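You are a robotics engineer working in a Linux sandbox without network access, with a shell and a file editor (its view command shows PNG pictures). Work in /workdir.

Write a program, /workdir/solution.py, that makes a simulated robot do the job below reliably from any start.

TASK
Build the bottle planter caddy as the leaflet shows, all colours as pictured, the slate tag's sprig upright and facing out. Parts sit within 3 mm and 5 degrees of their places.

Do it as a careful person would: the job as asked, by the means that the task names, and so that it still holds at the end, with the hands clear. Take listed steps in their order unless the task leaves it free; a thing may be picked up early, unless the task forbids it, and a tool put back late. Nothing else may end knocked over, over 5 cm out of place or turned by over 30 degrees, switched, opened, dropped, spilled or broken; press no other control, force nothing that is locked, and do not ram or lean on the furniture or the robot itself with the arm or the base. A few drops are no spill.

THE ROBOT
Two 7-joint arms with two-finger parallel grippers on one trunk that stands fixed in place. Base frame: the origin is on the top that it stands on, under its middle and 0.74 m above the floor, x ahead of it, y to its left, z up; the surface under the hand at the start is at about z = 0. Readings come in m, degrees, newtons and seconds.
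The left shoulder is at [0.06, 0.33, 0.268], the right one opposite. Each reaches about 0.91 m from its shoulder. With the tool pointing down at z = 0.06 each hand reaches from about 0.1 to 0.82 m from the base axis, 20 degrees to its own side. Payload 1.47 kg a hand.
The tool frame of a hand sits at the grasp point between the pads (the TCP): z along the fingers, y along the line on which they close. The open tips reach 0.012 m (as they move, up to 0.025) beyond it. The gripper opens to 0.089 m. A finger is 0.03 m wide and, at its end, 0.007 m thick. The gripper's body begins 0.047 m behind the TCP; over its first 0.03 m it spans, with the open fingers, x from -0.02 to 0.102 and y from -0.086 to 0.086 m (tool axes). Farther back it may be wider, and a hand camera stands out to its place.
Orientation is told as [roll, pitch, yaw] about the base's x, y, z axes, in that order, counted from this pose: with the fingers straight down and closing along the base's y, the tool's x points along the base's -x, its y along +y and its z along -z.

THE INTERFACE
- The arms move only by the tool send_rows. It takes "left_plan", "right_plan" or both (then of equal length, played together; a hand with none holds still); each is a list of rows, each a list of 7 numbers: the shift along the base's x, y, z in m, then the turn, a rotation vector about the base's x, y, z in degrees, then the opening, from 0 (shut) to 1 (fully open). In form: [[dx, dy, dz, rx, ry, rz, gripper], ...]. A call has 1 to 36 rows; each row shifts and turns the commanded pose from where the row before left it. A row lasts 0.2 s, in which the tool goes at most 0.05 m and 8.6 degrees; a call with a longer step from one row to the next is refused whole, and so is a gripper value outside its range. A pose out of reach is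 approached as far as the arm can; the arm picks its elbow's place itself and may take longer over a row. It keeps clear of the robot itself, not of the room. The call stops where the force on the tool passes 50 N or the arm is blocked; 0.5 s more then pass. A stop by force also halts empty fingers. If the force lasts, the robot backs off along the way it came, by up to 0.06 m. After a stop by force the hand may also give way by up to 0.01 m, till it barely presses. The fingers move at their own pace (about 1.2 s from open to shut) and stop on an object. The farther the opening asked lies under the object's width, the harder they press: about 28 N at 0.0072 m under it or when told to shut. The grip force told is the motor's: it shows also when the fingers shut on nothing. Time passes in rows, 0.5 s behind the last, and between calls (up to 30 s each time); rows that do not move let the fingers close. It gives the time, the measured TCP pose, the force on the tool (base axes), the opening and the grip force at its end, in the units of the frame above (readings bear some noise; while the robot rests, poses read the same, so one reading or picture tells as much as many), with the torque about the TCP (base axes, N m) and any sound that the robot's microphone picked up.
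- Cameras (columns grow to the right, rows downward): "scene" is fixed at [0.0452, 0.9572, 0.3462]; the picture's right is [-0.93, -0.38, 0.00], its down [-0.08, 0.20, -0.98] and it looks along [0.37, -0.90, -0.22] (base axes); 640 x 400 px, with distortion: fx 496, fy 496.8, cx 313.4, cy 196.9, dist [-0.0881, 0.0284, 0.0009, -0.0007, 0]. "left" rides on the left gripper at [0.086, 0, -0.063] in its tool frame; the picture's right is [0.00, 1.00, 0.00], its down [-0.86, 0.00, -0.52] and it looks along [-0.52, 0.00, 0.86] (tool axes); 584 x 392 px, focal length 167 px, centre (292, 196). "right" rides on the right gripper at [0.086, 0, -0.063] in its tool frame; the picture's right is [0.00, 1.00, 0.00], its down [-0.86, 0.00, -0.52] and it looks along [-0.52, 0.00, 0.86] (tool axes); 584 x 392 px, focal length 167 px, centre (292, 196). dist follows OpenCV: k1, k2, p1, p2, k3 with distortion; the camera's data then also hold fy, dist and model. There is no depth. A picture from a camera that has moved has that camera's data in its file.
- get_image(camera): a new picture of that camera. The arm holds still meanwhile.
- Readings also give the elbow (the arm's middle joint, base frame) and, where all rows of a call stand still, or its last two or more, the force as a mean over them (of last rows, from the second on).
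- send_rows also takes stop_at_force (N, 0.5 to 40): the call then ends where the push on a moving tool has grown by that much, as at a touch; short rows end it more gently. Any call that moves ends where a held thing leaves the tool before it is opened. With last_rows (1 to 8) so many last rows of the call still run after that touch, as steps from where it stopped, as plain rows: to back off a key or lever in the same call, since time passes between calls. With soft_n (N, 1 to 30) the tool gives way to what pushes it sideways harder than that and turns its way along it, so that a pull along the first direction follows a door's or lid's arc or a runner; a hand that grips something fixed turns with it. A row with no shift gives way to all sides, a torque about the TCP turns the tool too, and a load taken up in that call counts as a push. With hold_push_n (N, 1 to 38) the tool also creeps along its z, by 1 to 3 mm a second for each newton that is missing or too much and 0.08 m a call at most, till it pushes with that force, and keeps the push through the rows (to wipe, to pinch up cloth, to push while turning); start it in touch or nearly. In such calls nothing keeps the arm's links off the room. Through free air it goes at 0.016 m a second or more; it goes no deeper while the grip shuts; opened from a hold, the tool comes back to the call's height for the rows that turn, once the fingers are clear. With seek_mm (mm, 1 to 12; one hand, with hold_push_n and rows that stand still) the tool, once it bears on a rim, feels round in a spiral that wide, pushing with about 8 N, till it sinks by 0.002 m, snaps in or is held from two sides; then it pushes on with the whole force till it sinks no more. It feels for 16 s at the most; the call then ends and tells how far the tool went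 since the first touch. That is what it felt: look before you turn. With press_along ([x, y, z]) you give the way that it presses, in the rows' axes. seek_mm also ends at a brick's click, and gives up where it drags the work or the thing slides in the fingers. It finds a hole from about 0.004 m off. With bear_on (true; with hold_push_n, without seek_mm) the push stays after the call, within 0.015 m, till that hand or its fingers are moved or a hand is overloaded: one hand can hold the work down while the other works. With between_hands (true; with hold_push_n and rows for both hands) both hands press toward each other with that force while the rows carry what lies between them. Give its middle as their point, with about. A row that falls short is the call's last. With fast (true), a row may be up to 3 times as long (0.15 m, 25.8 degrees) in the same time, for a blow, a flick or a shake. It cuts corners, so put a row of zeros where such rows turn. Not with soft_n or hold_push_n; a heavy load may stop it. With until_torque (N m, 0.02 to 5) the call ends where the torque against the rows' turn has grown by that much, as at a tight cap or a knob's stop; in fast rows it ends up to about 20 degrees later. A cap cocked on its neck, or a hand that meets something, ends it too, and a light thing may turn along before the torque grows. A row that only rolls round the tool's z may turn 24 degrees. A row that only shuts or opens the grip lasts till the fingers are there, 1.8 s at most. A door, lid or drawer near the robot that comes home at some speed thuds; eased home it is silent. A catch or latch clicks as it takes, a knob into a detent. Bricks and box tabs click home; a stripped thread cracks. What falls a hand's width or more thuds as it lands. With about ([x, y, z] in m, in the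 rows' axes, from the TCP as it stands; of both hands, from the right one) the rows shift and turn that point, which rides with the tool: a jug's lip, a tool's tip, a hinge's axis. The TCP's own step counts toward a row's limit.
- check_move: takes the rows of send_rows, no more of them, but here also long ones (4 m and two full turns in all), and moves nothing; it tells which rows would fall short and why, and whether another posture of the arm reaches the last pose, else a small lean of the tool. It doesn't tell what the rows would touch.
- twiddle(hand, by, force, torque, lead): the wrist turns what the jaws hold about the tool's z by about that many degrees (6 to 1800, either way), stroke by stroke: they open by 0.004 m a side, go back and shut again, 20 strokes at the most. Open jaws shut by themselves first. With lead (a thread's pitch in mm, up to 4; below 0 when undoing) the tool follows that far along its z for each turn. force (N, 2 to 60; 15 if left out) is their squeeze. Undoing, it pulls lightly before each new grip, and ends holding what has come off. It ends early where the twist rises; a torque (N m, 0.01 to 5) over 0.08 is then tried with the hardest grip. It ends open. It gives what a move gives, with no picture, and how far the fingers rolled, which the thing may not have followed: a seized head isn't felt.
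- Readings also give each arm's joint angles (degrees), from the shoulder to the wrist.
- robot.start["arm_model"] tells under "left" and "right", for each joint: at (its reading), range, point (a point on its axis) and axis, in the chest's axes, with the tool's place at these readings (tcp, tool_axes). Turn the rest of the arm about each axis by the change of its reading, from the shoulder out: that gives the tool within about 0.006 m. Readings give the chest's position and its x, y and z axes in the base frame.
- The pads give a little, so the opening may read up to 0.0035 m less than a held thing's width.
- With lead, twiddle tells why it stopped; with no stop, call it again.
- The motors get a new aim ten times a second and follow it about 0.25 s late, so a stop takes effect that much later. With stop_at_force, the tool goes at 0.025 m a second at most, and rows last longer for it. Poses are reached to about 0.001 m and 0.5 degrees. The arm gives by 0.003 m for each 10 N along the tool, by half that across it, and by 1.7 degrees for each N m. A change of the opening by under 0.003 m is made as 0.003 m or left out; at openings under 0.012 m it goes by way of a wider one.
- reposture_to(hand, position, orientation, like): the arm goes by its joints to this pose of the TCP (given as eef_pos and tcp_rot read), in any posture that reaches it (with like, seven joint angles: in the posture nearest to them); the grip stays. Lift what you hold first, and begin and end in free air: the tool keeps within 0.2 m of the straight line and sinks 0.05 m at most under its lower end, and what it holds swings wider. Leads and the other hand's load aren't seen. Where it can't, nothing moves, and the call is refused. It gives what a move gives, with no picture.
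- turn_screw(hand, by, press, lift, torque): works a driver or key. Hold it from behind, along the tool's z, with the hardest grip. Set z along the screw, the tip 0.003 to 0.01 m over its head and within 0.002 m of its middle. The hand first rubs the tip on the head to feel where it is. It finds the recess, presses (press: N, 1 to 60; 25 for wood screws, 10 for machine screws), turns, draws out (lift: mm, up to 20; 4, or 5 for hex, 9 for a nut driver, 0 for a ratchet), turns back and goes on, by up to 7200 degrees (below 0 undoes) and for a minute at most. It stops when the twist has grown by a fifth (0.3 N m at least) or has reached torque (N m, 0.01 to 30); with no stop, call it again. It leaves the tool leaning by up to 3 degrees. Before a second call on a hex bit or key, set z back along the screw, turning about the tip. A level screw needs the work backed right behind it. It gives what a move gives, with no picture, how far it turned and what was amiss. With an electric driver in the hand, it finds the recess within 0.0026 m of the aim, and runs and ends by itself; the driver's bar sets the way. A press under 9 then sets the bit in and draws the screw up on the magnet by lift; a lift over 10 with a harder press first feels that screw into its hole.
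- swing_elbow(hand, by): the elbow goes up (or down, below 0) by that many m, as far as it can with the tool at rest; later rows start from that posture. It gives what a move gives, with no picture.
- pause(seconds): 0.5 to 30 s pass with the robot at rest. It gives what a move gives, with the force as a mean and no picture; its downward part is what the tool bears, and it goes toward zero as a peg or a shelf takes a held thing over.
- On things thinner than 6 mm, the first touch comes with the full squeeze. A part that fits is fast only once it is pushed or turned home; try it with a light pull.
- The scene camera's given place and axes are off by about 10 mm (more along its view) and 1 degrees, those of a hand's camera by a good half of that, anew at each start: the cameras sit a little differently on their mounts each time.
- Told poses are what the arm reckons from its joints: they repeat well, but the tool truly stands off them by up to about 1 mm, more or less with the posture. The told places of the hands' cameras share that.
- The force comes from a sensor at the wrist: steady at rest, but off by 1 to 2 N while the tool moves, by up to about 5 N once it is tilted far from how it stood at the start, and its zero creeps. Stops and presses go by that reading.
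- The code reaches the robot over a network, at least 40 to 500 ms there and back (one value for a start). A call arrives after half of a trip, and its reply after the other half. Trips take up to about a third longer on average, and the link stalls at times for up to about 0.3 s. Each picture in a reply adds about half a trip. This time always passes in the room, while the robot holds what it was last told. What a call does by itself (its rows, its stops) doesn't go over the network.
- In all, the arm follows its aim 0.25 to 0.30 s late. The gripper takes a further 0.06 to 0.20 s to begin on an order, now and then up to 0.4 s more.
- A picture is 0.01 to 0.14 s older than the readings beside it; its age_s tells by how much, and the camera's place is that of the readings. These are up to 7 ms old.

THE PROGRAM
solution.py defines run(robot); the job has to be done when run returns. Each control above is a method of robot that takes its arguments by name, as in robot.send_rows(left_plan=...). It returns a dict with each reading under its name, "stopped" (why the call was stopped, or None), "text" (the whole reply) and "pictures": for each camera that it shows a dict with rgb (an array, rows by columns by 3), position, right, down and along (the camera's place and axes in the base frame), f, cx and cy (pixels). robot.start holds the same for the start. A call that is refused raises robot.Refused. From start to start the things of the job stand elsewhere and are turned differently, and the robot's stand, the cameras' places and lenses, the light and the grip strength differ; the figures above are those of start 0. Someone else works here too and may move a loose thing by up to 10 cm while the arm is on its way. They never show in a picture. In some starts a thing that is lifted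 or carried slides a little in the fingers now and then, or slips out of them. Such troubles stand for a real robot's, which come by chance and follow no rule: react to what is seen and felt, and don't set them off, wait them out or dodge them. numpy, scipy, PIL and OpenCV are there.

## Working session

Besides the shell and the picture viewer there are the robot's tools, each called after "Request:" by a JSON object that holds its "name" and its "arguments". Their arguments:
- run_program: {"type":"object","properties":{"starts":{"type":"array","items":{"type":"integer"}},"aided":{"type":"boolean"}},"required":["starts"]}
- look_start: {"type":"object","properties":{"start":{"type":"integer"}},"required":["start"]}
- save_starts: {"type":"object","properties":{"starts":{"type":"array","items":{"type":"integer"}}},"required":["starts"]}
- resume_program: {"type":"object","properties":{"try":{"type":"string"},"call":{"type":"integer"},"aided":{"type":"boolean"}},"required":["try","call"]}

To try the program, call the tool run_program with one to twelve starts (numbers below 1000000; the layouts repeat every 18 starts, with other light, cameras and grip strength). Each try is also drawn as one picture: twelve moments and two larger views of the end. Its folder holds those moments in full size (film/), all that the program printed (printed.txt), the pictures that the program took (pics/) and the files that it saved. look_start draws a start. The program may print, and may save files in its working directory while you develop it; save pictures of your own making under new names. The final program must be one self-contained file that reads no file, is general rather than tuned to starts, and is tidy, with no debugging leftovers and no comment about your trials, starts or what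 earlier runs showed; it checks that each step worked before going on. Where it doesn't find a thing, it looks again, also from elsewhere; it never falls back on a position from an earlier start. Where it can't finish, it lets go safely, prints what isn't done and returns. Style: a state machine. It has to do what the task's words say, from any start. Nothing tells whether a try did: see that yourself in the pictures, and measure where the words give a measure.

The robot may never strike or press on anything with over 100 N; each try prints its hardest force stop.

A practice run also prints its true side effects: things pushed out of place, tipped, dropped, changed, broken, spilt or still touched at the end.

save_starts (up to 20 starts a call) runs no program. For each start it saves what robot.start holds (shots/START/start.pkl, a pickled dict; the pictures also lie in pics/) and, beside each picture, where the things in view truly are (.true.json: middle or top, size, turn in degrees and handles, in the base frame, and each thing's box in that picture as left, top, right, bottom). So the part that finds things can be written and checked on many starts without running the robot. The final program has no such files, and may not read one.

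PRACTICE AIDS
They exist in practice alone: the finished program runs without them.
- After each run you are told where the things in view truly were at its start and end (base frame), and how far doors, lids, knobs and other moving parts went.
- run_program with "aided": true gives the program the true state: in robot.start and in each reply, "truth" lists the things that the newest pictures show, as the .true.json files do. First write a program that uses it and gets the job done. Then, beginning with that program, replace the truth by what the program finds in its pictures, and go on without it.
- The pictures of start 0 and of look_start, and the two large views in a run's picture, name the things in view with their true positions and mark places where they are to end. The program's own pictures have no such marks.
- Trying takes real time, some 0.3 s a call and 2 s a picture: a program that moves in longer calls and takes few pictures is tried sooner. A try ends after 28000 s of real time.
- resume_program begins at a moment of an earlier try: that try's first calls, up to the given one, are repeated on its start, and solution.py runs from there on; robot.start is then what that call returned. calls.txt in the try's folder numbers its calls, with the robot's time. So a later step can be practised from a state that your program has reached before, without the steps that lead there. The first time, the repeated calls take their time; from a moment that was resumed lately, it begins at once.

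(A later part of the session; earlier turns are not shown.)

```bash
cd /workdir && cat runs/007_start1/printed.txt | head -120; ls runs/007_start1 runs/007_start1/film
```

```text
go right [ 0.4  -0.2   0.36] [  0.   0. -90.] t 174.1 err [-0.7 -0.9  0. ] [0.1, 0.2, -90.2] F [0.1, -0.1, -0.2] [0.03, 0.02, 0.01] w 0.0531 0.1 
go right [ 0.25 -0.68  0.36] [   0.    0. -120.] t 177.4 err [-0.2  0.2  0.4] [-0.2, -0.1, -119.9] F [0.0, -0.1, -0.1] [0.02, -0.01, 0.01] w 0.0531 0.0 
go left [0.45 0.33 0.36] [ 0.  0. 60.] t 180.2 err [ 0.1 -0.5  0.7] [0.2, -0.2, 59.9] F [-1.0, -0.4, 0.5] [0.06, -0.17, -0.01] w 0.089 0.1 
go left [ 0.35 -0.1   0.36] [0. 0. 0.] t 183.2 err [-0.1 -1.   0. ] [0.2, -0.1, -0.1] F [-0.8, -0.3, -0.1] [0.05, -0.12, -0.01] w 0.089 0.1 
go left [ 0.25 -0.3   0.22] [  0. -22.   0.] t 185.2 err [4.3 6.1 4.8] [0.0, -21.1, 0.2] F [-0.2, -0.1, -0.5] [0.03, -0.08, 0.0] w 0.0669 0.1 
    {'left hand out of reach, approached as far as the arm can': 'row 7 (row 7: the arm would meet the other arm; short by 0.008 m and 1.0 degrees)'}
[{'name': 'engraved slate tag', 'centre': [0.295, -0.3, 0.037], 'size': [0.06, 0.005, 0.05], 'yaw': -90.0, 'tilt': 0, 'foot_top_z': [0.012, 0.062]}]
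go left [ 0.2725 -0.3     0.1076] [  0.  -21.1   0.2] t 187.0 err [-1.1236  0.2    -0.431 ] [0.0, -21.1, 0.1] F [-0.5, 0.1, -0.7] [-0.01, -0.12, -0.02] w 0.0669 0.0 
go left [ 0.2913 -0.3     0.0613] [  0.  -21.1   0.2] t 189.7 err [-1.0539  0.6    -0.1718] [0.0, -21.1, 0.1] F [-0.6, -0.1, -0.4] [0.02, -0.12, 0.0] w 0.0669 0.0 
go left [ 0.2913 -0.3     0.0613] [  0.  -21.1   0.2] t 191.5 err [-0.5539  0.3    -0.0718] [0.0, -21.1, 0.1] F [-0.5, -0.3, -0.4] [0.04, -0.11, -0.01] w 0.0602 27.0 
go left [ 0.2913 -0.3     0.0913] [  0.  -21.1   0.2] t 193.4 err [-0.6539 -0.3     0.1282] [0.0, -21.0, 0.1] F [-0.5, -0.1, -1.1] [0.02, -0.12, -0.01] w 0.0602 27.1 
go left [ 0.2613 -0.3     0.2113] [  0.  -21.1   0.2] t 194.8 err [-1.3539  0.6    -0.1718] [0.0, -21.0, 0.1] F [-0.4, -0.1, -1.0] [0.02, -0.09, 0.0] w 0.0602 26.7 
[{'name': 'engraved slate tag', 'centre': [0.264, -0.3, 0.187], 'size': [0.06, 0.005, 0.05], 'yaw': -90.0, 'tilt': 0, 'foot_top_z': [0.162, 0.212]}]
go left [ 0.2  -0.2   0.32] [  0.  -21.1   0.2] t 195.9 err [ 49.4 -81.7 -88.8] [-0.1, -21.1, 0.1] F [-0.5, -0.2, -0.8] [0.04, -0.1, 0.0] w 0.0602 27.2 
    {'left hand out of reach, approached as far as the arm can': 'row 1 (row 1: the arm would meet the other arm; short by 0.011 m and 0.0 degrees)'}
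go left [0.2    0.0275 0.32  ] [  0.   -22.    -1.13] t 196.8 err [  49.6   -308.843  -89.5  ] [0.0, -21.1, 0.1] F [-0.4, -0.1, -0.9] [0.02, -0.1, -0.01] w 0.0602 27.4 
    {'left hand out of reach, approached as far as the arm can': 'row 1 (row 1: the arm would meet the other arm; short by 0.036 m and 0.0 degrees)'}
go left [0.2508 0.0275 0.1333] [  0.  -21.1   0.1] t 200.3 err [-1.3622 -4.243   2.6282] [-0.6, -21.5, -0.3] F [-2.7, -7.7, 0.6] [-0.1, -0.13, -0.14] w 0.0602 27.1 
go left [0.2508 0.0275 0.0953] [  0.  -21.1   0.1] t 201.5 err [-1.2622 -6.543   6.0282] [-0.6, -21.8, -0.5] F [-1.8, -11.1, 6.4] [0.2, -0.25, -0.17] w 0.0602 27.1 
find
[[-0.4, 2.2, 0.7, 0.0], [-0.1, 0.6, 0.0, 0.0], [-0.1, -0.3, 0.1, 0.0], [-0.1, 0.4, 0.1, 0.0], [0.4, 0.4, 0.1, 0.0], [-0.9, 0.1, 0.0, 0.0], [0.4, 0.4, 0.0, 0.0], [0.4, -0.3, 0.0, 0.0], [0.5, 0.3, 0.0, 0.0], [-0.4, 0.1, -0.1, 0.0], [-0.5, -0.7, 0.0, 0.0], [0.4, 0.0, 0.0, 0.0], [1.5, 0.4, -0.2, 0.0], [-1.3, 0.3, -0.2, 0.0], [-0.9, 0.3, 0.0, 0.0], [-1.6, -0.5, -0.1, 0.0], [-0.7, -0.4, 0.0, 0.0], [0.6, -0.3, 0.1, 0.0], [0.0, 0.4, -0.2, 0.0], [1.0, -0.1, 0.0, 0.0], [0.4, 0.2, 0.0, 0.0], [-1.8, -0.2, 0.0, 0.0], [-1.4, 0.3, 0.0, 0.0], [0.8, -1.3, 0.0, 0.0], [0.9, 0.5, 0.2, 0.0], [-1.5, 0.3, 0.0, 0.0], [0.2, -0.8, 0.1, 0.0], [-0.2, 1.1, 0.0, 0.0], [1.5, 0.5, 0.0, 0.0], [-1.5, 0.3, 0.1, 0.0], [-0.9, 0.6, -0.1, 0.0], [-1.2, -1.0, -0.1, 0.0], [-0.5, 1.0, -0.1, 0.0], [0.1, -0.5, 0.1, 0.0], [1.3, 0.6, 0.0, 0.0], [1.6, 0.4, 0.0, 0.0], [1.6, 0.7, 0.1, 0.0], [-0.5, -0.2, 0.0, 0.0], [-2.5, 0.9, 0.1, 0.0], [-1.6, -1.7, 0.3, 0.0]]
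go left [0.2492 0.0259 0.1013] [ -0.5 -21.8  -0.6] t 367.1 err [0.4    0.5    0.0282] [-0.6, -21.7, -0.6] F [-0.5, -0.7, -1.3] [0.09, -0.14, 0.02] w 0.0602 27.6 
window
[[-3.5, -1.0, 0.1, 0.0], [-2.8, -1.8, 0.0, 0.0], [-2.7, -1.9, 0.1, 0.0], [-2.8, -1.8, 0.0, 0.0], [-1.3, -1.5, 0.0, 0.0], [-1.9, -1.9, 0.0, 0.0], [-1.1, -1.5, 0.1, 0.0], [-0.9, -1.8, 0.2, 0.0], [0.6, -2.0, -0.1, 0.0], [0.1, -1.0, -0.1, 0.0], [1.5, -2.3, -0.1, 0.0], [-1.4, -3.8, -6.1, 1.0], [-1.0, -3.8, 0.1, 0.0], [-1.7, -3.1, 0.1, 0.0], [-1.1, -2.4, 0.0, 0.0], [-1.4, -2.5, 0.0, 0.0], [-1.6, -1.1, 0.0, 0.0], [-1.4, -1.4, 0.0, 0.0], [-1.2, -1.0, 0.1, 0.0], [-1.7, -0.3, 0.1, 0.0], [-0.6, 0.4, -0.1, 0.0], [-1.1, 0.6, -0.1, 0.0]]
again
[[-1.1, -1.1, -0.2, 0.0], [-1.6, -1.7, 0.0, 0.0], [-1.7, -1.7, 0.1, 0.0], [-1.2, -1.1, 0.1, 0.0], [-1.1, -1.1, 0.0, 0.0], [-1.6, -1.9, -0.1, 0.0], [-2.1, -0.6, 0.1, 0.0], [-0.6, -2.4, 0.2, 0.0], [-0.4, -0.9, 0.0, 0.0], [-2.5, -1.5, 0.1, 0.0], [-0.8, -2.5, 0.0, 0.0], [-1.5, -0.3, -0.1, 0.0], [0.3, -2.0, 0.0, 0.0], [-2.2, -1.3, 0.1, 0.0], [-2.0, -1.3, 0.1, 0.0], [-1.4, -2.2, 0.1, 0.0], [-2.0, -0.3, 0.0, 0.0], [-0.5, -3.0, -0.1, 0.0], [-0.3, -0.0, 0.1, 0.0], [-0.5, -1.8, -0.1, 0.0], [0.0, -1.0, 0.1, 0.0], [-2.1, -2.6, -0.1, 0.0], [-2.7, -0.6, -0.1, 0.0], [-0.0, -2.3, 0.1, 0.0], [0.2, -0.6, 0.1, 0.0], [-2.2, -1.5, -0.1, 0.0], [-2.1, -2.9, 0.1, 0.0], [-1.0, 0.0, 0.2, 0.0], [0.3, -1.4, 0.0, 0.0], [-2.8, -1.7, -0.2, 0.0], [-2.7, -1.9, 0.0, 0.0], [-1.8, -2.6, 0.0, 0.0], [-1.6, -0.1, 0.0, 0.0], [-1.0, -3.5, -0.1, 0.0], [-1.0, 0.3, -0.1, 0.0], [-0.1, -2.2, 0.1, 0.0], [1.1, -0.8, -0.1, 0.0], [-2.6, -2.3, 0.0, 0.0], [-2.6, -0.4, -0.1, 0.0], [-2.2, -2.6, -0.1, 0.0]]
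go left [0.2491 0.0248 0.0693] [ -0.5 -21.8  -0.6] t 625.9 err [-0.4    -0.4    13.8282] [0.0, -21.8, -0.8] F [-0.7, 0.2, 0.4] [0.1, -0.1, 0.01] w 0.0602 26.3 stopped in row 7 (left hand): the force 
go left [0.2487 0.0244 0.0831] [  0.  -21.8  -0.8] t 627.0 err [ 0.  -0.1  0.1] [-0.8, -21.8, -0.5] F [-0.3, -0.9, -0.4] [0.03, -0.1, -0.02] w 0.0669 0.1 
go left [0.2262 0.0244 0.1387] [  0.  -21.8  -0.8] t 628.0 err [-0.0236  0.6     0.069 ] [-1.0, -21.8, -0.5] F [-0.6, 0.0, -0.9] [0.0, -0.15, -0.01] w 0.0669 0.0 
[{'name': 'engraved slate tag', 'centre': [0.209, 0.015, 0.003], 'size': [0.06, 0.005, 0.05], 'yaw': -51.0, 'tilt': 90, 'foot_top_z': [0.0, 0.005]}]
go left [0.2262 0.0244 0.3587] [  0.  -21.8  -0.8] t 630.0 err [-0.7236  0.6    -0.131 ] [-0.9, -21.8, -0.6] F [-0.3, 0.1, -0.6] [0.0, -0.1, -0.03] w 0.0669 0.0 
go left [0.35 0.2  0.36] [0. 0. 0.] t 631.8 err [-0.1  1.4 -0.5] [-0.6, 0.0, 0.3] F [-0.9, -0.3, -0.3] [0.05, -0.13, -0.02] w 0.0669 0.0 
go left [0.45 0.33 0.36] [ 0.  0. 60.] t 634.0 err [-0.1  1.  -0.4] [-0.7, 0.3, 60.3] F [-0.4, -0.3, -0.5] [0.04, -0.06, -0.01] w 0.0669 0.1 
go left [0.25 0.68 0.35] [  0.   0. 120.] t 637.1 err [-0.4 -0.1  0.3] [-0.6, 0.0, 120.2] F [-0.5, -0.3, -0.2] [0.06, -0.1, -0.01] w 0.0669 0.0 
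go right [ 0.4  -0.3   0.36] [  0.   0. -93.] t 640.7 err [-1.3 -1.3  0.4] [0.0, -0.2, -93.2] F [-0.1, -0.1, 0.9] [0.02, -0.01, 0.02] w 0.0531 0.0 
go right [0.4138 0.009  0.36  ] [  0.   0. -93.] t 643.0 err [-0.9318 -0.952   0.4   ] [0.0, -0.2, -93.2] F [0.2, 0.4, 1.0] [-0.04, 0.03, 0.03] w 0.0531 0.0 
go right [0.4138 0.009  0.12  ] [  0.   0. -93.] t 646.0 err [-1.1318 -0.952   0.    ] [0.0, -0.2, -93.2] F [0.0, 0.3, 0.7] [-0.04, 0.01, 0.02] w 0.0531 0.1 
go right [0.4138 0.009  0.038 ] [  0.   0. -93.] t 650.0 err [-0.9318 -0.552  -0.2   ] [0.0, -0.2, -93.2] F [0.1, 0.4, 1.1] [-0.05, 0.02, 0.02] w 0.0531 0.0 
go right [0.4138 0.009  0.038 ] [  0.   0. -93.] t 651.4 err [-0.7318 -0.352   0.2   ] [0.0, -0.2, -93.2] F [0.2, 0.3, 1.2] [-0.06, -0.01, 0.04] w 0.032 28.6 
go right [0.4138 0.009  0.29  ] [  0.   0. -93.] t 653.5 err [-1.5318 -1.052  -0.6   ] [-0.2, -0.2, -93.2] F [-0.2, 0.4, -0.1] [-0.03, -0.02, 0.02] w 0.032 28.1 
go right [0.3292 0.0617 0.265 ] [  0.     0.   -91.13] t 655.3 err [-1.4902 -0.1932  0.2   ] [0.0, -0.2, -91.0] F [0.4, 0.0, 0.2] [0.04, 0.06, 0.02] w 0.032 27.6 
go right [0.2942 0.0617 0.255 ] [  0.     0.   -91.13] t 656.6 err [-0.8902 -0.7932  0.    ] [0.0, -0.2, -91.0] F [0.4, 0.2, -0.2] [-0.01, 0.06, 0.02] w 0.032 27.8 
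find
[[-0.7, 0.0, -0.1, 0.0], [0.2, -0.7, 0.3, 0.0], [-0.3, -1.5, 0.3, 0.0], [0.9, 0.1, 0.0, 0.0], [0.2, -0.5, 0.1, 0.0], [-0.7, -0.4, 0.1, 0.0], [-0.1, 0.1, -0.1, 0.0], [1.3, -0.9, 0.1, 0.0], [0.8, 0.8, 0.2, 0.0], [-0.2, -0.5, 0.1, 0.0], [0.2, -1.5, 0.0, 0.0], [0.2, 1.0, 0.1, 0.0], [1.2, -0.8, 0.1, 0.0], [-1.2, -0.7, 0.2, 0.0], [-0.6, -0.2, 0.2, 0.0], [-0.2, -2.1, 0.1, 0.0], [-0.6, 0.7, -0.2, 0.0], [0.9, -1.8, 0.2, 0.0], [0.9, 0.6, 0.2, 0.0], [1.4, -0.7, 0.1, 0.0], [1.2, 0.9, 0.0, 0.0], [-0.4, -1.2, 0.1, 0.0], [-1.2, 0.6, -0.1, 0.0], [1.3, -1.6, 0.1, 0.0], [0.6, 0.3, 0.0, 0.0], [-1.0, -0.8, 0.4, 0.0], [0.3, -2.1, 0.1, 0.0], [0.2, 0.9, 0.0, 0.0], [1.4, -0.2, 0.0, 0.0], [-1.2, -0.8, 0.1, 0.0], [-1.2, 0.4, 0.2, 0.0], [-0.1, -2.2, 0.2, 0.0], [-0.9, 0.7, -0.1, 0.0], [0.7, -1.6, 0.1, 0.0], [0.1, 0.6, -0.1, 0.0], [1.2, -1.2, 0.1, 0.0], [2.5, 0.1, -0.1, 0.0], [-1.3, -1.4, 0.1, 0.0], [-0.8, 0.8, 0.2, 0.0], [-0.8, -1.5, 0.3, 0.0]]
go right [0.2931 0.0603 0.263 ] [  0.   -0.2 -91. ] t 832.2 err [-0.4 -0.7 -0.3] [0.0, -0.2, -91.0] F [0.4, 0.2, -0.4] [0.0, 0.07, 0.01] w 0.032 28.1 
window
[[-3.2, -2.0, 0.2, 0.0], [-3.2, -1.6, 0.1, 0.0], [-1.8, -2.4, 0.1, 0.0], [-2.5, -1.5, 0.1, 0.0], [-1.6, -2.0, 0.3, 0.0], [-1.5, -1.6, 0.0, 0.0], [-0.2, -2.1, 0.0, 0.0], [-0.1, -1.5, 0.2, 0.0], [1.2, -2.0, 0.0, 0.0], [0.8, -1.6, 0.0, 0.0], [1.5, -2.3, 0.0, 0.0], [-0.8, -4.5, 0.2, 0.0], [-1.0, -4.2, -0.1, 0.0], [-1.1, -3.7, 0.1, 0.0], [-0.8, -2.7, 0.1, 0.0], [-0.4, -2.9, 0.1, 0.0], [-0.9, -1.5, 0.3, 0.0], [-1.0, -1.3, -0.1, 0.0], [-0.9, -0.8, 0.3, 0.0], [-0.9, -0.4, 0.2, 0.0], [-1.0, 0.0, 0.0, 0.0], [-0.8, 0.5, 0.2, 0.0]]
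again
[[-1.2, -1.2, 0.1, 0.0], [-1.7, -2.1, 0.1, 0.0], [-0.5, -2.5, 0.2, 0.0], [-1.7, -1.4, 0.1, 0.0], [-0.5, -2.0, 0.1, 0.0], [-1.2, -2.8, 0.1, 0.0], [-1.5, -1.4, 0.1, 0.0], [-0.0, -2.4, 0.1, 0.0], [-1.1, -1.6, 0.0, 0.0], [-1.7, -2.1, -0.1, 0.0], [-0.3, -3.3, 0.1, 0.0], [-1.0, -1.0, 0.2, 0.0], [0.2, -1.9, 0.0, 0.0], [-1.8, -2.2, 0.2, 0.0], [-2.1, -2.2, 0.0, 0.0], [-1.5, -2.3, 0.0, 0.0], [-2.0, -1.4, 0.0, 0.0], [-0.5, -3.6, 0.1, 0.0], [-1.1, -1.0, 0.1, 0.0], [0.6, -2.2, 0.0, 0.0], [-0.6, -1.3, 0.2, 0.0], [-1.8, -2.9, 0.1, 0.0], [-2.1, -0.4, 0.0, 0.0], [0.1, -2.7, 0.1, 0.0], [0.4, -1.0, 0.1, 0.0], [-2.1, -1.5, 0.1, 0.0], [-1.0, -3.5, 0.3, 0.0], [-1.4, -0.8, 0.0, 0.0], [1.0, -2.7, 0.2, 0.0], [-2.9, -2.8, 0.0, 0.0], [-2.4, -1.0, 0.2, 0.0], [-1.4, -3.8, 0.0, 0.0], [-1.6, -0.6, 0.2, 0.0], [-0.2, -4.0, 0.1, 0.0], [0.0, -0.2, 0.2, 0.0], [-0.0, -2.6, -0.1, 0.0], [0.3, -0.9, 0.1, 0.0], [-2.1, -3.3, 0.2, 0.0], [-2.9, -0.8, 0.2, 0.0], [-2.2, -4.1, -0.1, 0.0]]
go right [0.292  0.0582 0.231 ] [  0.   -0.2 -91. ] t 1103.5 err [ 0.8  0.8 14.2] [0.1, 0.2, -91.0] F [0.6, 0.6, 1.0] [-0.07, 0.11, 0.02] w 0.032 27.3 stopped in row 8 (right hand): the force
go right [0.2928 0.059  0.2452] [  0.1   0.2 -91. ] t 1104.8 err [-0.6 -1.  -0.4] [-0.2, -0.2, -91.0] F [0.6, 0.6, 0.5] [-0.08, 0.09, 0.02] w 0.0531 0.1 
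go right [0.2928 0.059  0.3252] [  0.1   0.2 -91. ] t 1105.9 err [-0.3 -1.5 -0.4] [-0.2, -0.1, -91.0] F [0.8, 0.6, 0.4] [-0.09, 0.13, 0.02] w 0.0531 0.1 
[{'name': 'handle bar', 'centre': [0.294, 0.036, 0.138], 'size': [0.28, 0.032, 0.014], 'yaw': -74.0, 'tilt': 74, 'foot_top_z': [0.0, 0.275]}] [{'name': 'end board', 'centre': [0.288, 0.069, 0.117], 'size': [0.012, 0.044, 0.205], 'yaw': -98.0, 'tilt': 2, 'foot_top_z': [0.014, 0.219]}, {'name': 'end board', 'centre': [0.323, 0.307, 0.117], 'size': [0.012, 0.044, 0.205], 'yaw': -99.0, 'tilt': 0, 'foot_top_z': [0.014, 0.219]}]
runs/007_start1:
calls.txt
film
film.png
log.pkl
pics
printed.txt
solution.py

runs/007_start1/film:
00_0s.png
01_35s.png
02_80s.png
03_113s.png
04_187s.png
05_261s.png
06_400s.png
07_549s.png
08_678s.png
09_792s.png
10_977s.png
11_1106s.png
```

View /workdir/runs/007_start1/film.png

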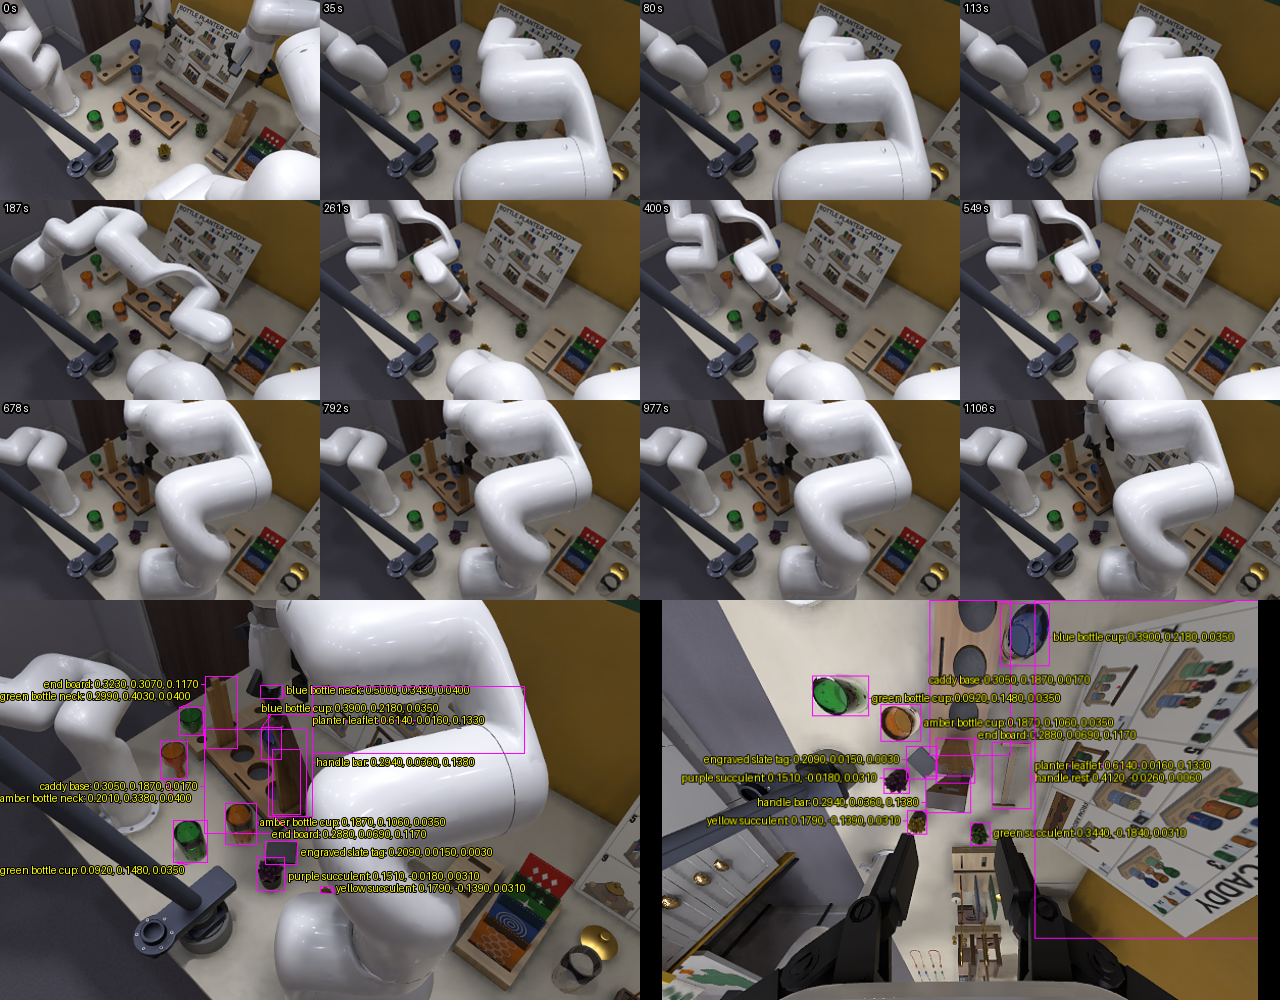

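```bash
cd /workdir && cat kin.py geo.py m1.py showlog.py tools_mont.py; ls shots/1 shots/1/pics; cat shots/1/pics/*left.true.json | head -c 6000
```

```text
import numpy as np
from scipy.spatial.transform import Rotation as Rot
R0=np.diag([-1.,1,-1])
def rot(r,p,y): return Rot.from_euler('xyz',[r,p,y],degrees=True).as_matrix()@R0
def skew(a): return np.array([[0,-a[2],a[1]],[a[2],0,-a[0]],[-a[1],a[0],0]])
class Kin:
    def __init__(s,start,h):
        m=start['arm_model'][h]; c=np.array(start['chest position'])
        s.q0=np.radians(m['at']); s.lim=np.radians(m['range']); s.pt=np.array(m['point'])+c
        s.ax=np.array(m['axis']); s.ax/=np.linalg.norm(s.ax,axis=1)[:,None]
        s.tcp=np.array(m['tcp'])+c; s.R=np.array(m['tool_axes']).T
        s.K=np.array([skew(a) for a in s.ax]); s.K2=s.K@s.K
    def fk(s,q):
        d=q-s.q0; Rs=np.eye(3)+np.sin(d)[:,None,None]*s.K+(1-np.cos(d))[:,None,None]*s.K2
        R=np.eye(3);t=np.zeros(3);P=np.zeros((7,3));A=np.zeros((7,3))
        for i in range(7):
            P[i]=R@s.pt[i]+t;A[i]=R@s.ax[i]
            R=R@Rs[i];t=P[i]-R@s.pt[i]
        return R@s.tcp+t,R@s.R,P,A
import numpy as np, cv2, json, pickle
from scipy.spatial.transform import Rotation as Rot
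from scipy.optimize import least_squares
from scipy.ndimage import map_coordinates, gaussian_filter
def cam_of(p):
    return np.array([p['right'],p['down'],p['along']]).T, np.array(p['position'])
def orth(R):
    u,_,v=np.linalg.svd(R); return u@v
def corrected(p,c):
    R,t=cam_of(p); R=orth(R)
    return R@Rot.from_rotvec(c[3:6]).as_matrix(), t+R@c[:3]
def proj(R,t,P,f=166.8,cx=292.,cy=196.):
    q=(P-t)@R
    return np.stack([cx+f*q[...,0]/q[...,2],cy+f*q[...,1]/q[...,2]],-1)
def ortho(p,c,centre,yaw,z,w,h,res,off=0.0):
    R,t=corrected(p,c)
    u=(np.arange(int(w/res))+.5)*res-w/2; v=-((np.arange(int(h/res))+.5)*res-h/2)
    U,V=np.meshgrid(u,v); ca,sa=np.cos(yaw),np.sin(yaw)
    P=np.stack([centre[0]+ca*U-sa*V,centre[1]+sa*U+ca*V,U*0+z],-1)
    uv=(proj(R,t,P)+off).astype(np.float32)
    return cv2.remap(p['rgb'],uv[...,0],uv[...,1],cv2.INTER_CUBIC)
from geo import *
import sys
np.set_printoptions(precision=3,suppress=True,linewidth=170)
L=pickle.load(open('runs/004_start1/log.pkl','rb'))
GAM=float(sys.argv[1])
def seg(a,b,n):
    a=np.array(a,float);b=np.array(b,float);t=(np.arange(n)+.5)/n*.8+.1
    return a+(b-a)*t[:,None],np.tile((b-a)/np.linalg.norm(b-a),(n,1))
def rect(cx,cy,w,h,z,nw,nh):
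    c=[(cx-w/2,cy-h/2,z),(cx+w/2,cy-h/2,z),(cx+w/2,cy+h/2,z),(cx-w/2,cy+h/2,z)]
    return [seg(c[i],c[(i+1)%4],(nw,nh)[i%2]) for i in range(4)]
def circ(cx,cy,r,z,n):
    a=np.arange(n)*2*np.pi/n
    return [(np.stack([cx+r*np.cos(a),cy+r*np.sin(a),z+0*a],1),np.stack([-np.sin(a),np.cos(a),0*a],1))]
def model(g):
    r,pitch,off,mx,mw,ml,my,sy,sw,sl=g
    holes=sum([circ(i*pitch,off,r,.034,40) for i in(-1,0,1)],[])+rect(mx,my,mw,ml,.034,3,10)+rect(-mx,my,mw,ml,.034,3,10)+rect(0,sy,sl,sw,.034,12,2)
    out=rect(0,0,.28,.104,.034,40,16)
    P=np.vstack([p for p,t in holes+out]);T=np.vstack([t for p,t in holes+out]);k=np.r_[np.ones(sum(len(p) for p,t in holes)),np.zeros(sum(len(p) for p,t in out))]
    return P,T,k
def place(P,x): 
    R=Rot.from_euler('z',x[2]).as_matrix(); return P@R.T+[x[0],x[1],0]
def find(img,u,n,w):
    s=np.arange(-w-2,w+2.01,.25); Q=(u[:,None]+s[None,:,None]*n[:,None]).astype(np.float32)
    pr=np.stack([map_coordinates(img[...,c],[Q[...,1],Q[...,0]],order=3,mode='nearest') for c in range(3)],-1)
    from scipy.ndimage import gaussian_filter1d
    g=np.linalg.norm(gaussian_filter1d(pr,2.4,axis=1,order=1),axis=2)
    sc=g*np.exp(-.5*(s/w)**2)*(np.abs(s)<=w)*((g>=np.roll(g,1,1))&(g>=np.roll(g,-1,1)))
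    k=np.clip(sc.argmax(1),1,len(s)-2);i=np.arange(len(u))
    a,b,c=g[i,k-1],g[i,k],g[i,k+1]
    d=s[k]+.25*.5*(a-c)/np.minimum(a-2*b+c,-1e-9)
    ok=(sc.max(1)>0)&(u[:,0]>4)&(u[:,0]<580)&(u[:,1]>4)&(u[:,1]<388)
    return u+d[:,None]*n,ok
V=[(h,r['pictures'][h]) for h,r,l,t in L if t=='base']
IM=[(p['rgb']/255.)**GAM for h,p in V]
g0=np.array([.0275,.07,.008,.122,.013,.045,0,-.04,.006,.061])
x=np.r_[np.zeros(12),.294,.026,np.radians(-91),g0,0,0,0]
x[2]=.007;x[1]=0
def uv(x,h,p,eps=None):
    c=x[:6] if h=='left' else x[6:12]
    R,t=corrected(p,c);P,T,k=model(x[15:25])
    f=166.8+x[26]
    u=proj(R,t,place(P,x[12:15]),f)-.5;u2=proj(R,t,place(P+1e-4*T,x[12:15]),f)-.5
    d=u2-u;d/=np.linalg.norm(d,axis=1)[:,None]
    return u,np.stack([-d[:,1],d[:,0]],1),k
for it,w in enumerate((10,8,6,4,3,2,1.5,1.5)):
    obs=[]
    for (h,p),im in zip(V,IM):
        u,n,k=uv(x,h,p);q,ok=find(im,u,n,w);obs.append((q,n,ok,k))
    free=np.arange(15) if it<4 else np.arange(26 if it<7 else 27)
    def res(z,split=False):
        y=x.copy();y[free]=z;out=[]
        for (h,p),(q,n,ok,k) in zip(V,obs):
            u,_,_=uv(y,h,p);out.append((np.sum((u-q)*n,1)+k*y[25])[ok])
        return out if split else np.concatenate(out)
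    r=least_squares(res,x[free],loss='cauchy',f_scale=max(.2,w/6),x_scale=1e-3);x[free]=r.x
    if it>=6: print(w,np.median(np.abs(r.fun)),'L',x[:3]*1e3,np.degrees(x[3:6]),'R',x[6:9]*1e3,np.degrees(x[9:12]),'\n base',x[12:14]*1e3,np.degrees(x[14]),'geom',x[15:25]*1e3,'bias,f',x[25:27])
    if it==6: np.save('tmp/cal1.npy',x)
print([round(float(np.median(np.abs(e))),2) for e in res(r.x,True)])
x=np.load('tmp/cal1.npy')
for (h,p),(q,n,ok,k) in zip(V,obs):
    def r1(z):
        y=x.copy();y[12:15]+=z;u,_,_=uv(y,h,p);return (np.sum((u-q)*n,1)+k*y[25])[ok]
    r=least_squares(r1,np.zeros(3),loss='cauchy',f_scale=.2,x_scale=1e-3)
    print(h,r.x[:2]*1e3,np.degrees(r.x[2]).round(3),np.median(np.abs(r.fun)).round(3))
import pickle,cv2,numpy as np,sys
L=pickle.load(open(sys.argv[1]+'/log.pkl','rb'))
cols=int(sys.argv[2]);sc=float(sys.argv[3]);want=sys.argv[4:]
ims=[]
for i,(h,r,l,t) in enumerate(L):
    if t and (not want or any(w in t for w in want)):
        im=cv2.resize(r['pictures'][h]['rgb'][::-1,::-1,::-1].copy(),None,fx=sc,fy=sc,interpolation=cv2.INTER_CUBIC if sc>1 else cv2.INTER_AREA)
        cv2.putText(im,f'{i} {t}',(5,im.shape[0]-8),0,.6,(0,255,255),2);ims.append(im)
while len(ims)%cols: ims.append(ims[0]*0)
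cv2.imwrite('tmp/a.png',np.vstack([np.hstack(ims[i:i+cols]) for i in range(0,len(ims),cols)]))
import sys,cv2,numpy as np
def mont(files,out,cols=3,scale=1.0):
    ims=[cv2.imread(f) for f in files]
    h=max(i.shape[0] for i in ims);w=max(i.shape[1] for i in ims)
    rows=(len(ims)+cols-1)//cols
    M=np.zeros((rows*h,cols*w,3),np.uint8)
    for k,i in enumerate(ims):
        M[k//cols*h:k//cols*h+i.shape[0],k%cols*w:k%cols*w+i.shape[1]]=i
    if scale!=1: M=cv2.resize(M,None,fx=scale,fy=scale,interpolation=cv2.INTER_CUBIC if scale>1 else cv2.INTER_AREA)
    cv2.imwrite(out,M)
if __name__=='__main__':
    mont(sys.argv[4:],sys.argv[1],int(sys.argv[2]),float(sys.argv[3]))
shots/1:
pics
start.pkl

shots/1/pics:
000_left.json
000_left.png
000_left.true.json
000_right.json
000_right.png
000_right.true.json
000_scene.json
000_scene.png
000_scene.true.json
{"time_s": 0.0, "things": [{"name": "caddy base", "centre": [0.294, 0.026, 0.017], "size": [0.28, 0.104, 0.034], "yaw": -91.0, "tilt": 0, "foot_top_z": [0.0, 0.034], "box": [90, 0, 315, 81]}, {"name": "green bottle cup", "centre": [0.092, 0.148, 0.035], "size": [0.054, 0.054, 0.07], "yaw": 61.0, "tilt": 0, "foot_top_z": [0.0, 0.07]}, {"name": "green bottle neck", "centre": [0.298, 0.398, 0.04], "size": [0.054, 0.054, 0.08], "yaw": -25.0, "tilt": 0, "foot_top_z": [0.0, 0.08], "box": [453, 0, 554, 58]}, {"name": "green succulent", "centre": [0.344, -0.184, 0.031], "size": [0.051, 0.05, 0.062], "yaw": 89.0, "tilt": 0, "foot_top_z": [0.0, 0.062], "box": [41, 53, 109, 96]}, {"name": "amber bottle cup", "centre": [0.187, 0.106, 0.035], "size": [0.054, 0.054, 0.07], "yaw": 171.0, "tilt": 0, "foot_top_z": [0.0, 0.07]}, {"name": "amber bottle neck", "centre": [0.201, 0.338, 0.04], "size": [0.054, 0.054, 0.08], "yaw": 23.0, "tilt": 0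, "foot_top_z": [0.0, 0.08]}, {"name": "purple succulent", "centre": [0.151, -0.018, 0.031], "size": [0.051, 0.05, 0.062], "yaw": 43.0, "tilt": 0, "foot_top_z": [0.0, 0.062]}, {"name": "blue bottle cup", "centre": [0.381, 0.212, 0.035], "size": [0.054, 0.054, 0.07], "yaw": -85.0, "tilt": 0, "foot_top_z": [0.0, 0.07], "box": [318, 84, 363, 126]}, {"name": "blue bottle neck", "centre": [0.5, 0.343, 0.04], "size": [0.054, 0.054, 0.08], "yaw": -155.0, "tilt": 0, "foot_top_z": [0.0, 0.08], "box": [381, 162, 425, 196]}, {"name": "yellow succulent", "centre": [0.179, -0.139, 0.031], "size": [0.051, 0.05, 0.062], "yaw": -78.0, "tilt": 0, "foot_top_z": [0.0, 0.062]}, {"name": "end board", "centre": [0.365, -0.3, 0.115], "size": [0.012, 0.044, 0.205], "yaw": 0.0, "tilt": 0, "foot_top_z": [0.012, 0.217], "box": [0, 87, 29, 97]}, {"name": "end board", "centre": [0.435, -0.3, 0.115], "size": [0.012, 0.044, 0.205], "yaw": 0.0, "tilt": 0, "foot_top_z": [0.012, 0.217], "box": [0, 134, 61, 154]}, {"name": "handle bar", "centre": [0.412, -0.026, 0.019], "size": [0.28, 0.032, 0.014], "yaw": -93.0, "tilt": 0, "foot_top_z": [0.012, 0.026], "box": [110, 109, 278, 138]}, {"name": "engraved slate tag", "centre": [0.295, -0.3, 0.037], "size": [0.06, 0.005, 0.05], "yaw": -90.0, "tilt": 0, "foot_top_z": [0.012, 0.062]}, {"name": "planter leaflet", "centre": [0.614, 0.016, 0.133], "size": [0.42, 0.193, 0.265], "yaw": -93.0, "tilt": 0, "foot_top_z": [0.0, 0.265], "box": [30, 171, 355, 363]}, {"name": "red lantern pane", "centre": [0.442, -0.408, 0.071], "size": [0.083, 0.004, 0.118], "yaw": -90.0, "tilt": 2, "foot_top_z": [0.012, 0.13]}]}
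```

```bash
cd /workdir
cat > lay.py <<'EOF'
import json,glob,numpy as np,cv2
def truth(n):
    T={}
    for f in sorted(glob.glob(f'/workdir/shots/{n}/pics/*.true.json')):
        for t in json.load(open(f))['things']:
            T[(t['name'],tuple(t['centre']))]=t
    return list(T.values())
if __name__=='__main__':
    S=330;ims=[]
    names=set()
    for n in range(18):
        im=np.full((int(.95*S),int(1.9*S),3),255,np.uint8)
        f=lambda x,y:(int((1.0-y)*S),int((.8-x)*S))
        for y in(.33,-.33): cv2.circle(im,f(.06,y),int(.063*S),(0,0,0),1)
        cv2.circle(im,f(0,0),int(.03*S),(0,0,0),1)
        for t in truth(n):
            names.add(t['name'])
            c=t['centre'];s=t['size'];a=np.radians(t['yaw']);nm=t['name']
            col=(0,150,0) if 'green' in nm else (0,130,255) if 'amber' in nm else (255,0,0) if 'blue' in nm else (150,0,150) if 'purple' in nm else (0,200,200) if 'yellow' in nm else (60,60,60)
            if 'bottle' in nm or 'succ' in nm:
                cv2.circle(im,f(*c[:2]),int(.027*S),col,-1 if 'succ' in nm else 1)
                if 'neck' in nm: cv2.circle(im,f(*c[:2]),3,col,1)
            else:
                R=np.array([[np.cos(a),-np.sin(a)],[np.sin(a),np.cos(a)]])
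                P=[f(*(c[:2]+R@[i*s[0]/2,j*s[1]/2])) for i,j in((1,1),(1,-1),(-1,-1),(-1,1))]
                cv2.polylines(im,[np.array(P)],True,col,1)
                if 'base' in nm and 'caddy' in nm: cv2.line(im,f(*(c[:2]+R@[-.03,-.039])),f(*(c[:2]+R@[.03,-.039])),(0,0,255),2)
        cv2.putText(im,str(n),(5,25),0,.8,(0,0,0),2);cv2.rectangle(im,(0,0),(im.shape[1]-1,im.shape[0]-1),(200,200,200));ims.append(im)
    cv2.imwrite('tmp/a.png',np.vstack([np.hstack(ims[i:i+3]) for i in range(0,18,3)]))
    print(names)
EOF
python3 lay.py; python3 -c "
import pickle
s=pickle.load(open('shots/1/start.pkl','rb'))
print(s.keys()); print(s['arm_model']['left']); print(s['text'][:1500])
"; cat runs/006_start1/calls.txt | head -20
```

```text
{'end board', 'purple succulent', 'blue lantern pane', 'engraved slate tag', 'blue bottle cup', 'handle bar', 'green bottle neck', 'red lantern pane', 'end board rack', 'yellow succulent', 'amber bottle cup', 'green lantern pane', 'green bottle cup', 'bottle neck rack', 'caddy base', 'handle rest', 'green succulent', 'amber bottle neck', 'blue bottle neck', 'planter leaflet'}
dict_keys(['stopped', 'text', 't', 'left_eef_pos', 'left_tcp_rot', 'left_ft_force', 'left_wrist_torque', 'left_grip_width', 'left_gripper_force', 'left_joint angles', 'left_elbow', 'right_eef_pos', 'right_tcp_rot', 'right_ft_force', 'right_wrist_torque', 'right_grip_width', 'right_gripper_force', 'right_joint angles', 'right_elbow', 'chest position', 'chest axes', 'pictures', 'arm_model'])
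{'at': [53.39, -10.05, -24.28, 117.38, -4.27, 71.86, -149.13], 'range': [[-175.0, 175.0], [-116.0, 118.0], [-175.0, 175.0], [-3.0, 181.0], [-175.0, 175.0], [-95.0, 178.0], [-175.0, 175.0]], 'point': [[0.06, 0.33, 0.0], [0.06, 0.33, 0.0], [0.0295, 0.371, 0.2885], [0.0749, 0.3461, 0.2969], [0.3782, 0.1722, 0.2636], [0.3782, 0.1722, 0.2636], [0.4435, 0.1333, 0.1666]], 'axis': [[0.0, 0.0, -1.0], [0.8027, 0.5964, 0.0], [0.1041, -0.14, -0.9847], [0.4901, 0.8687, -0.0718], [-0.8164, 0.4863, 0.3115], [0.5115, 0.8593, -0.0011], [0.0008, 0.0008, 1.0]], 'slides': [False, False, False, False, False, False, False], 'tcp': [0.4433, 0.1332, 0.0168], 'tool_axes': [[-1.0, -0.0019, 0.0008], [-0.0019, 1.0, -0.0008], [-0.0008, -0.0008, -1.0]]}
t: 0.0
left_eef_pos: [0.4434, 0.1332, 0.2847]
left_tcp_rot: [0.0, 0.0, 0.1]
left_ft_force: [0.0, 0.0, 0.0]
left_wrist_torque: [0.0, 0.0, 0.0]
left_grip_width: 0.089
left_gripper_force: 0.0
left_joint angles: [53.4, -10.0, -24.3, 117.4, -4.3, 71.9, -149.1]
left_elbow: [0.075, 0.346, 0.565]
right_eef_pos: [0.4267, -0.2433, 0.3114]
right_tcp_rot: [0.2, -0.1, 0.1]
right_ft_force: [0.0, 0.0, 0.0]
right_wrist_torque: [0.0, 0.0, 0.0]
right_grip_width: 0.089
right_gripper_force: 0.1
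right_joint angles: [77.1, -34.7, -48.8, 121.9, -25.4, 83.2, -143.0]
right_elbow: [0.0682, -0.474, 0.529]
chest position: [0.0001, 0.0001, 0.2679]
chest axes: [[1.0, 0.0004, 0.0], [-0.0004, 1.0, 0.0], [0.0, 0.0, 1.0]]
1 3.8 s send_rows
2 7.2 s send_rows
3 7.3 s get_image
4 9.2 s send_rows
5 10.6 s send_rows
6 10.7 s get_image
7 12.8 s send_rows
8 14.2 s send_rows
9 17.2 s send_rows
10 19.9 s send_rows
11 19.9 s get_image
12 20.8 s send_rows
13 21.6 s send_rows
14 21.7 s get_image
15 24.2 s send_rows
16 25.0 s send_rows
17 25.9 s send_rows
18 26.7 s send_rows
19 26.8 s get_image
20 28.5 s send_rows
```

View /workdir/tmp/a.png

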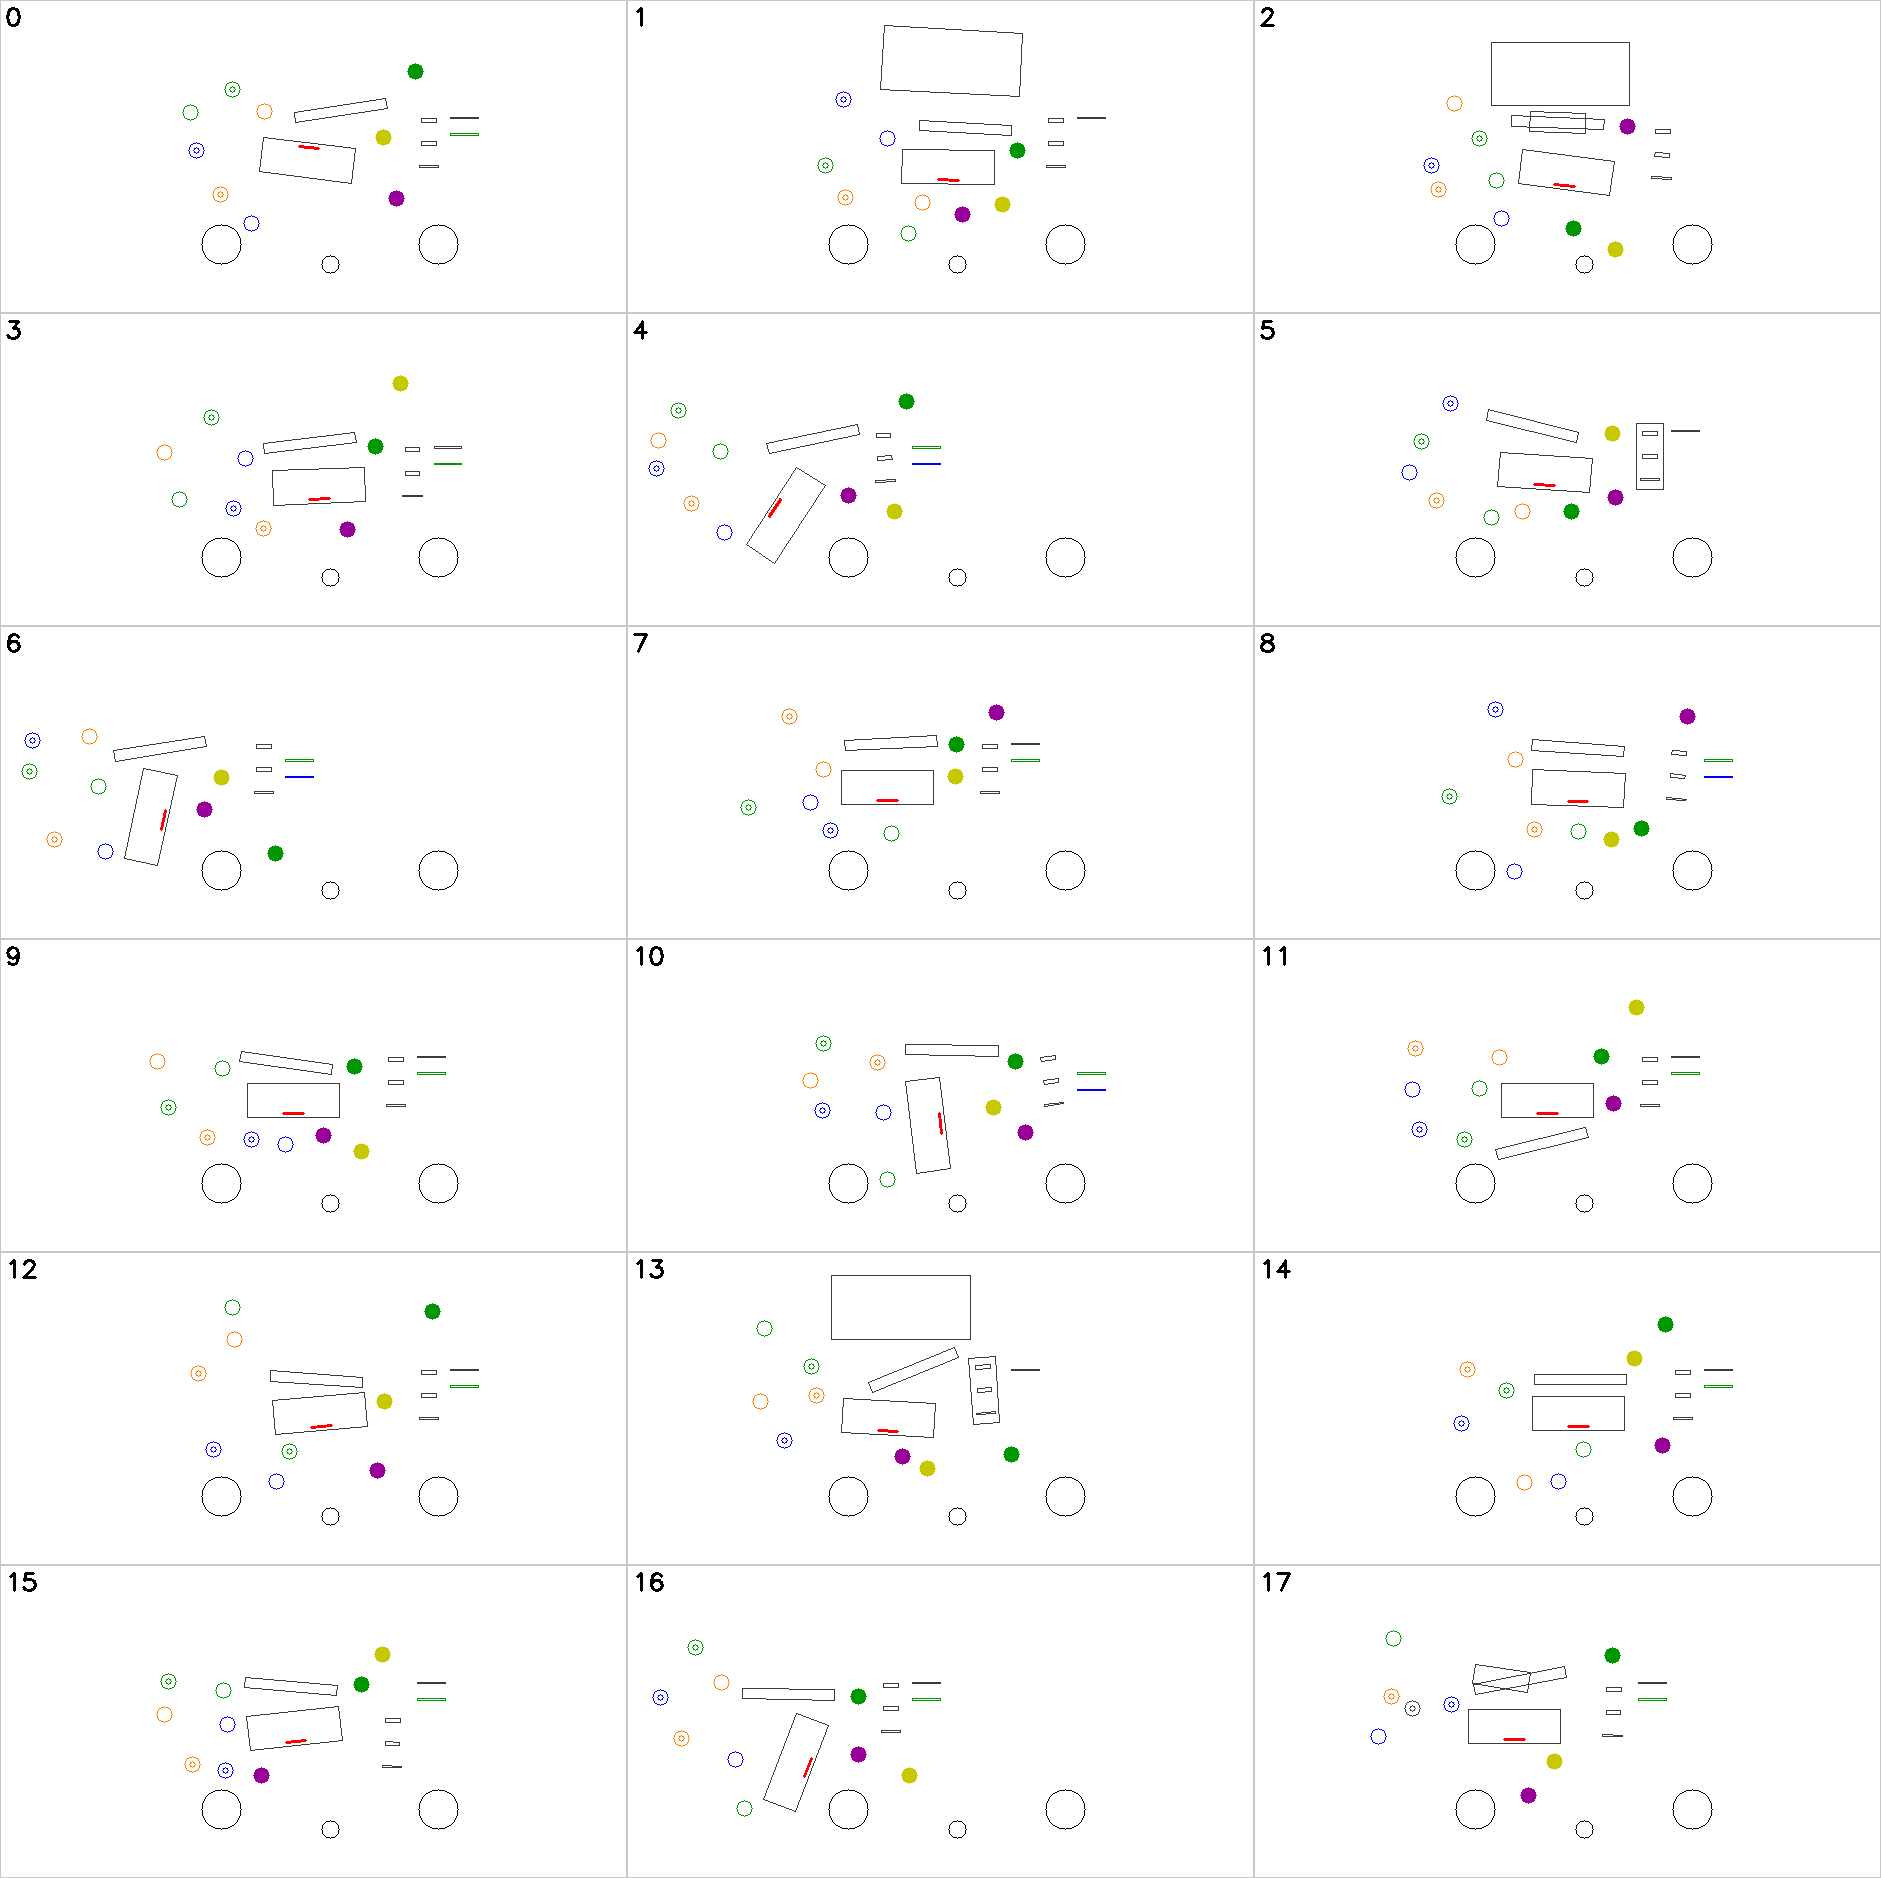

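```bash
cd /workdir && python3 tools_mont.py tmp/a.png 4 0.8 $(for i in $(seq 0 17); do echo shots/$i/pics/000_left.png; done)
```

```text
(no output)
```

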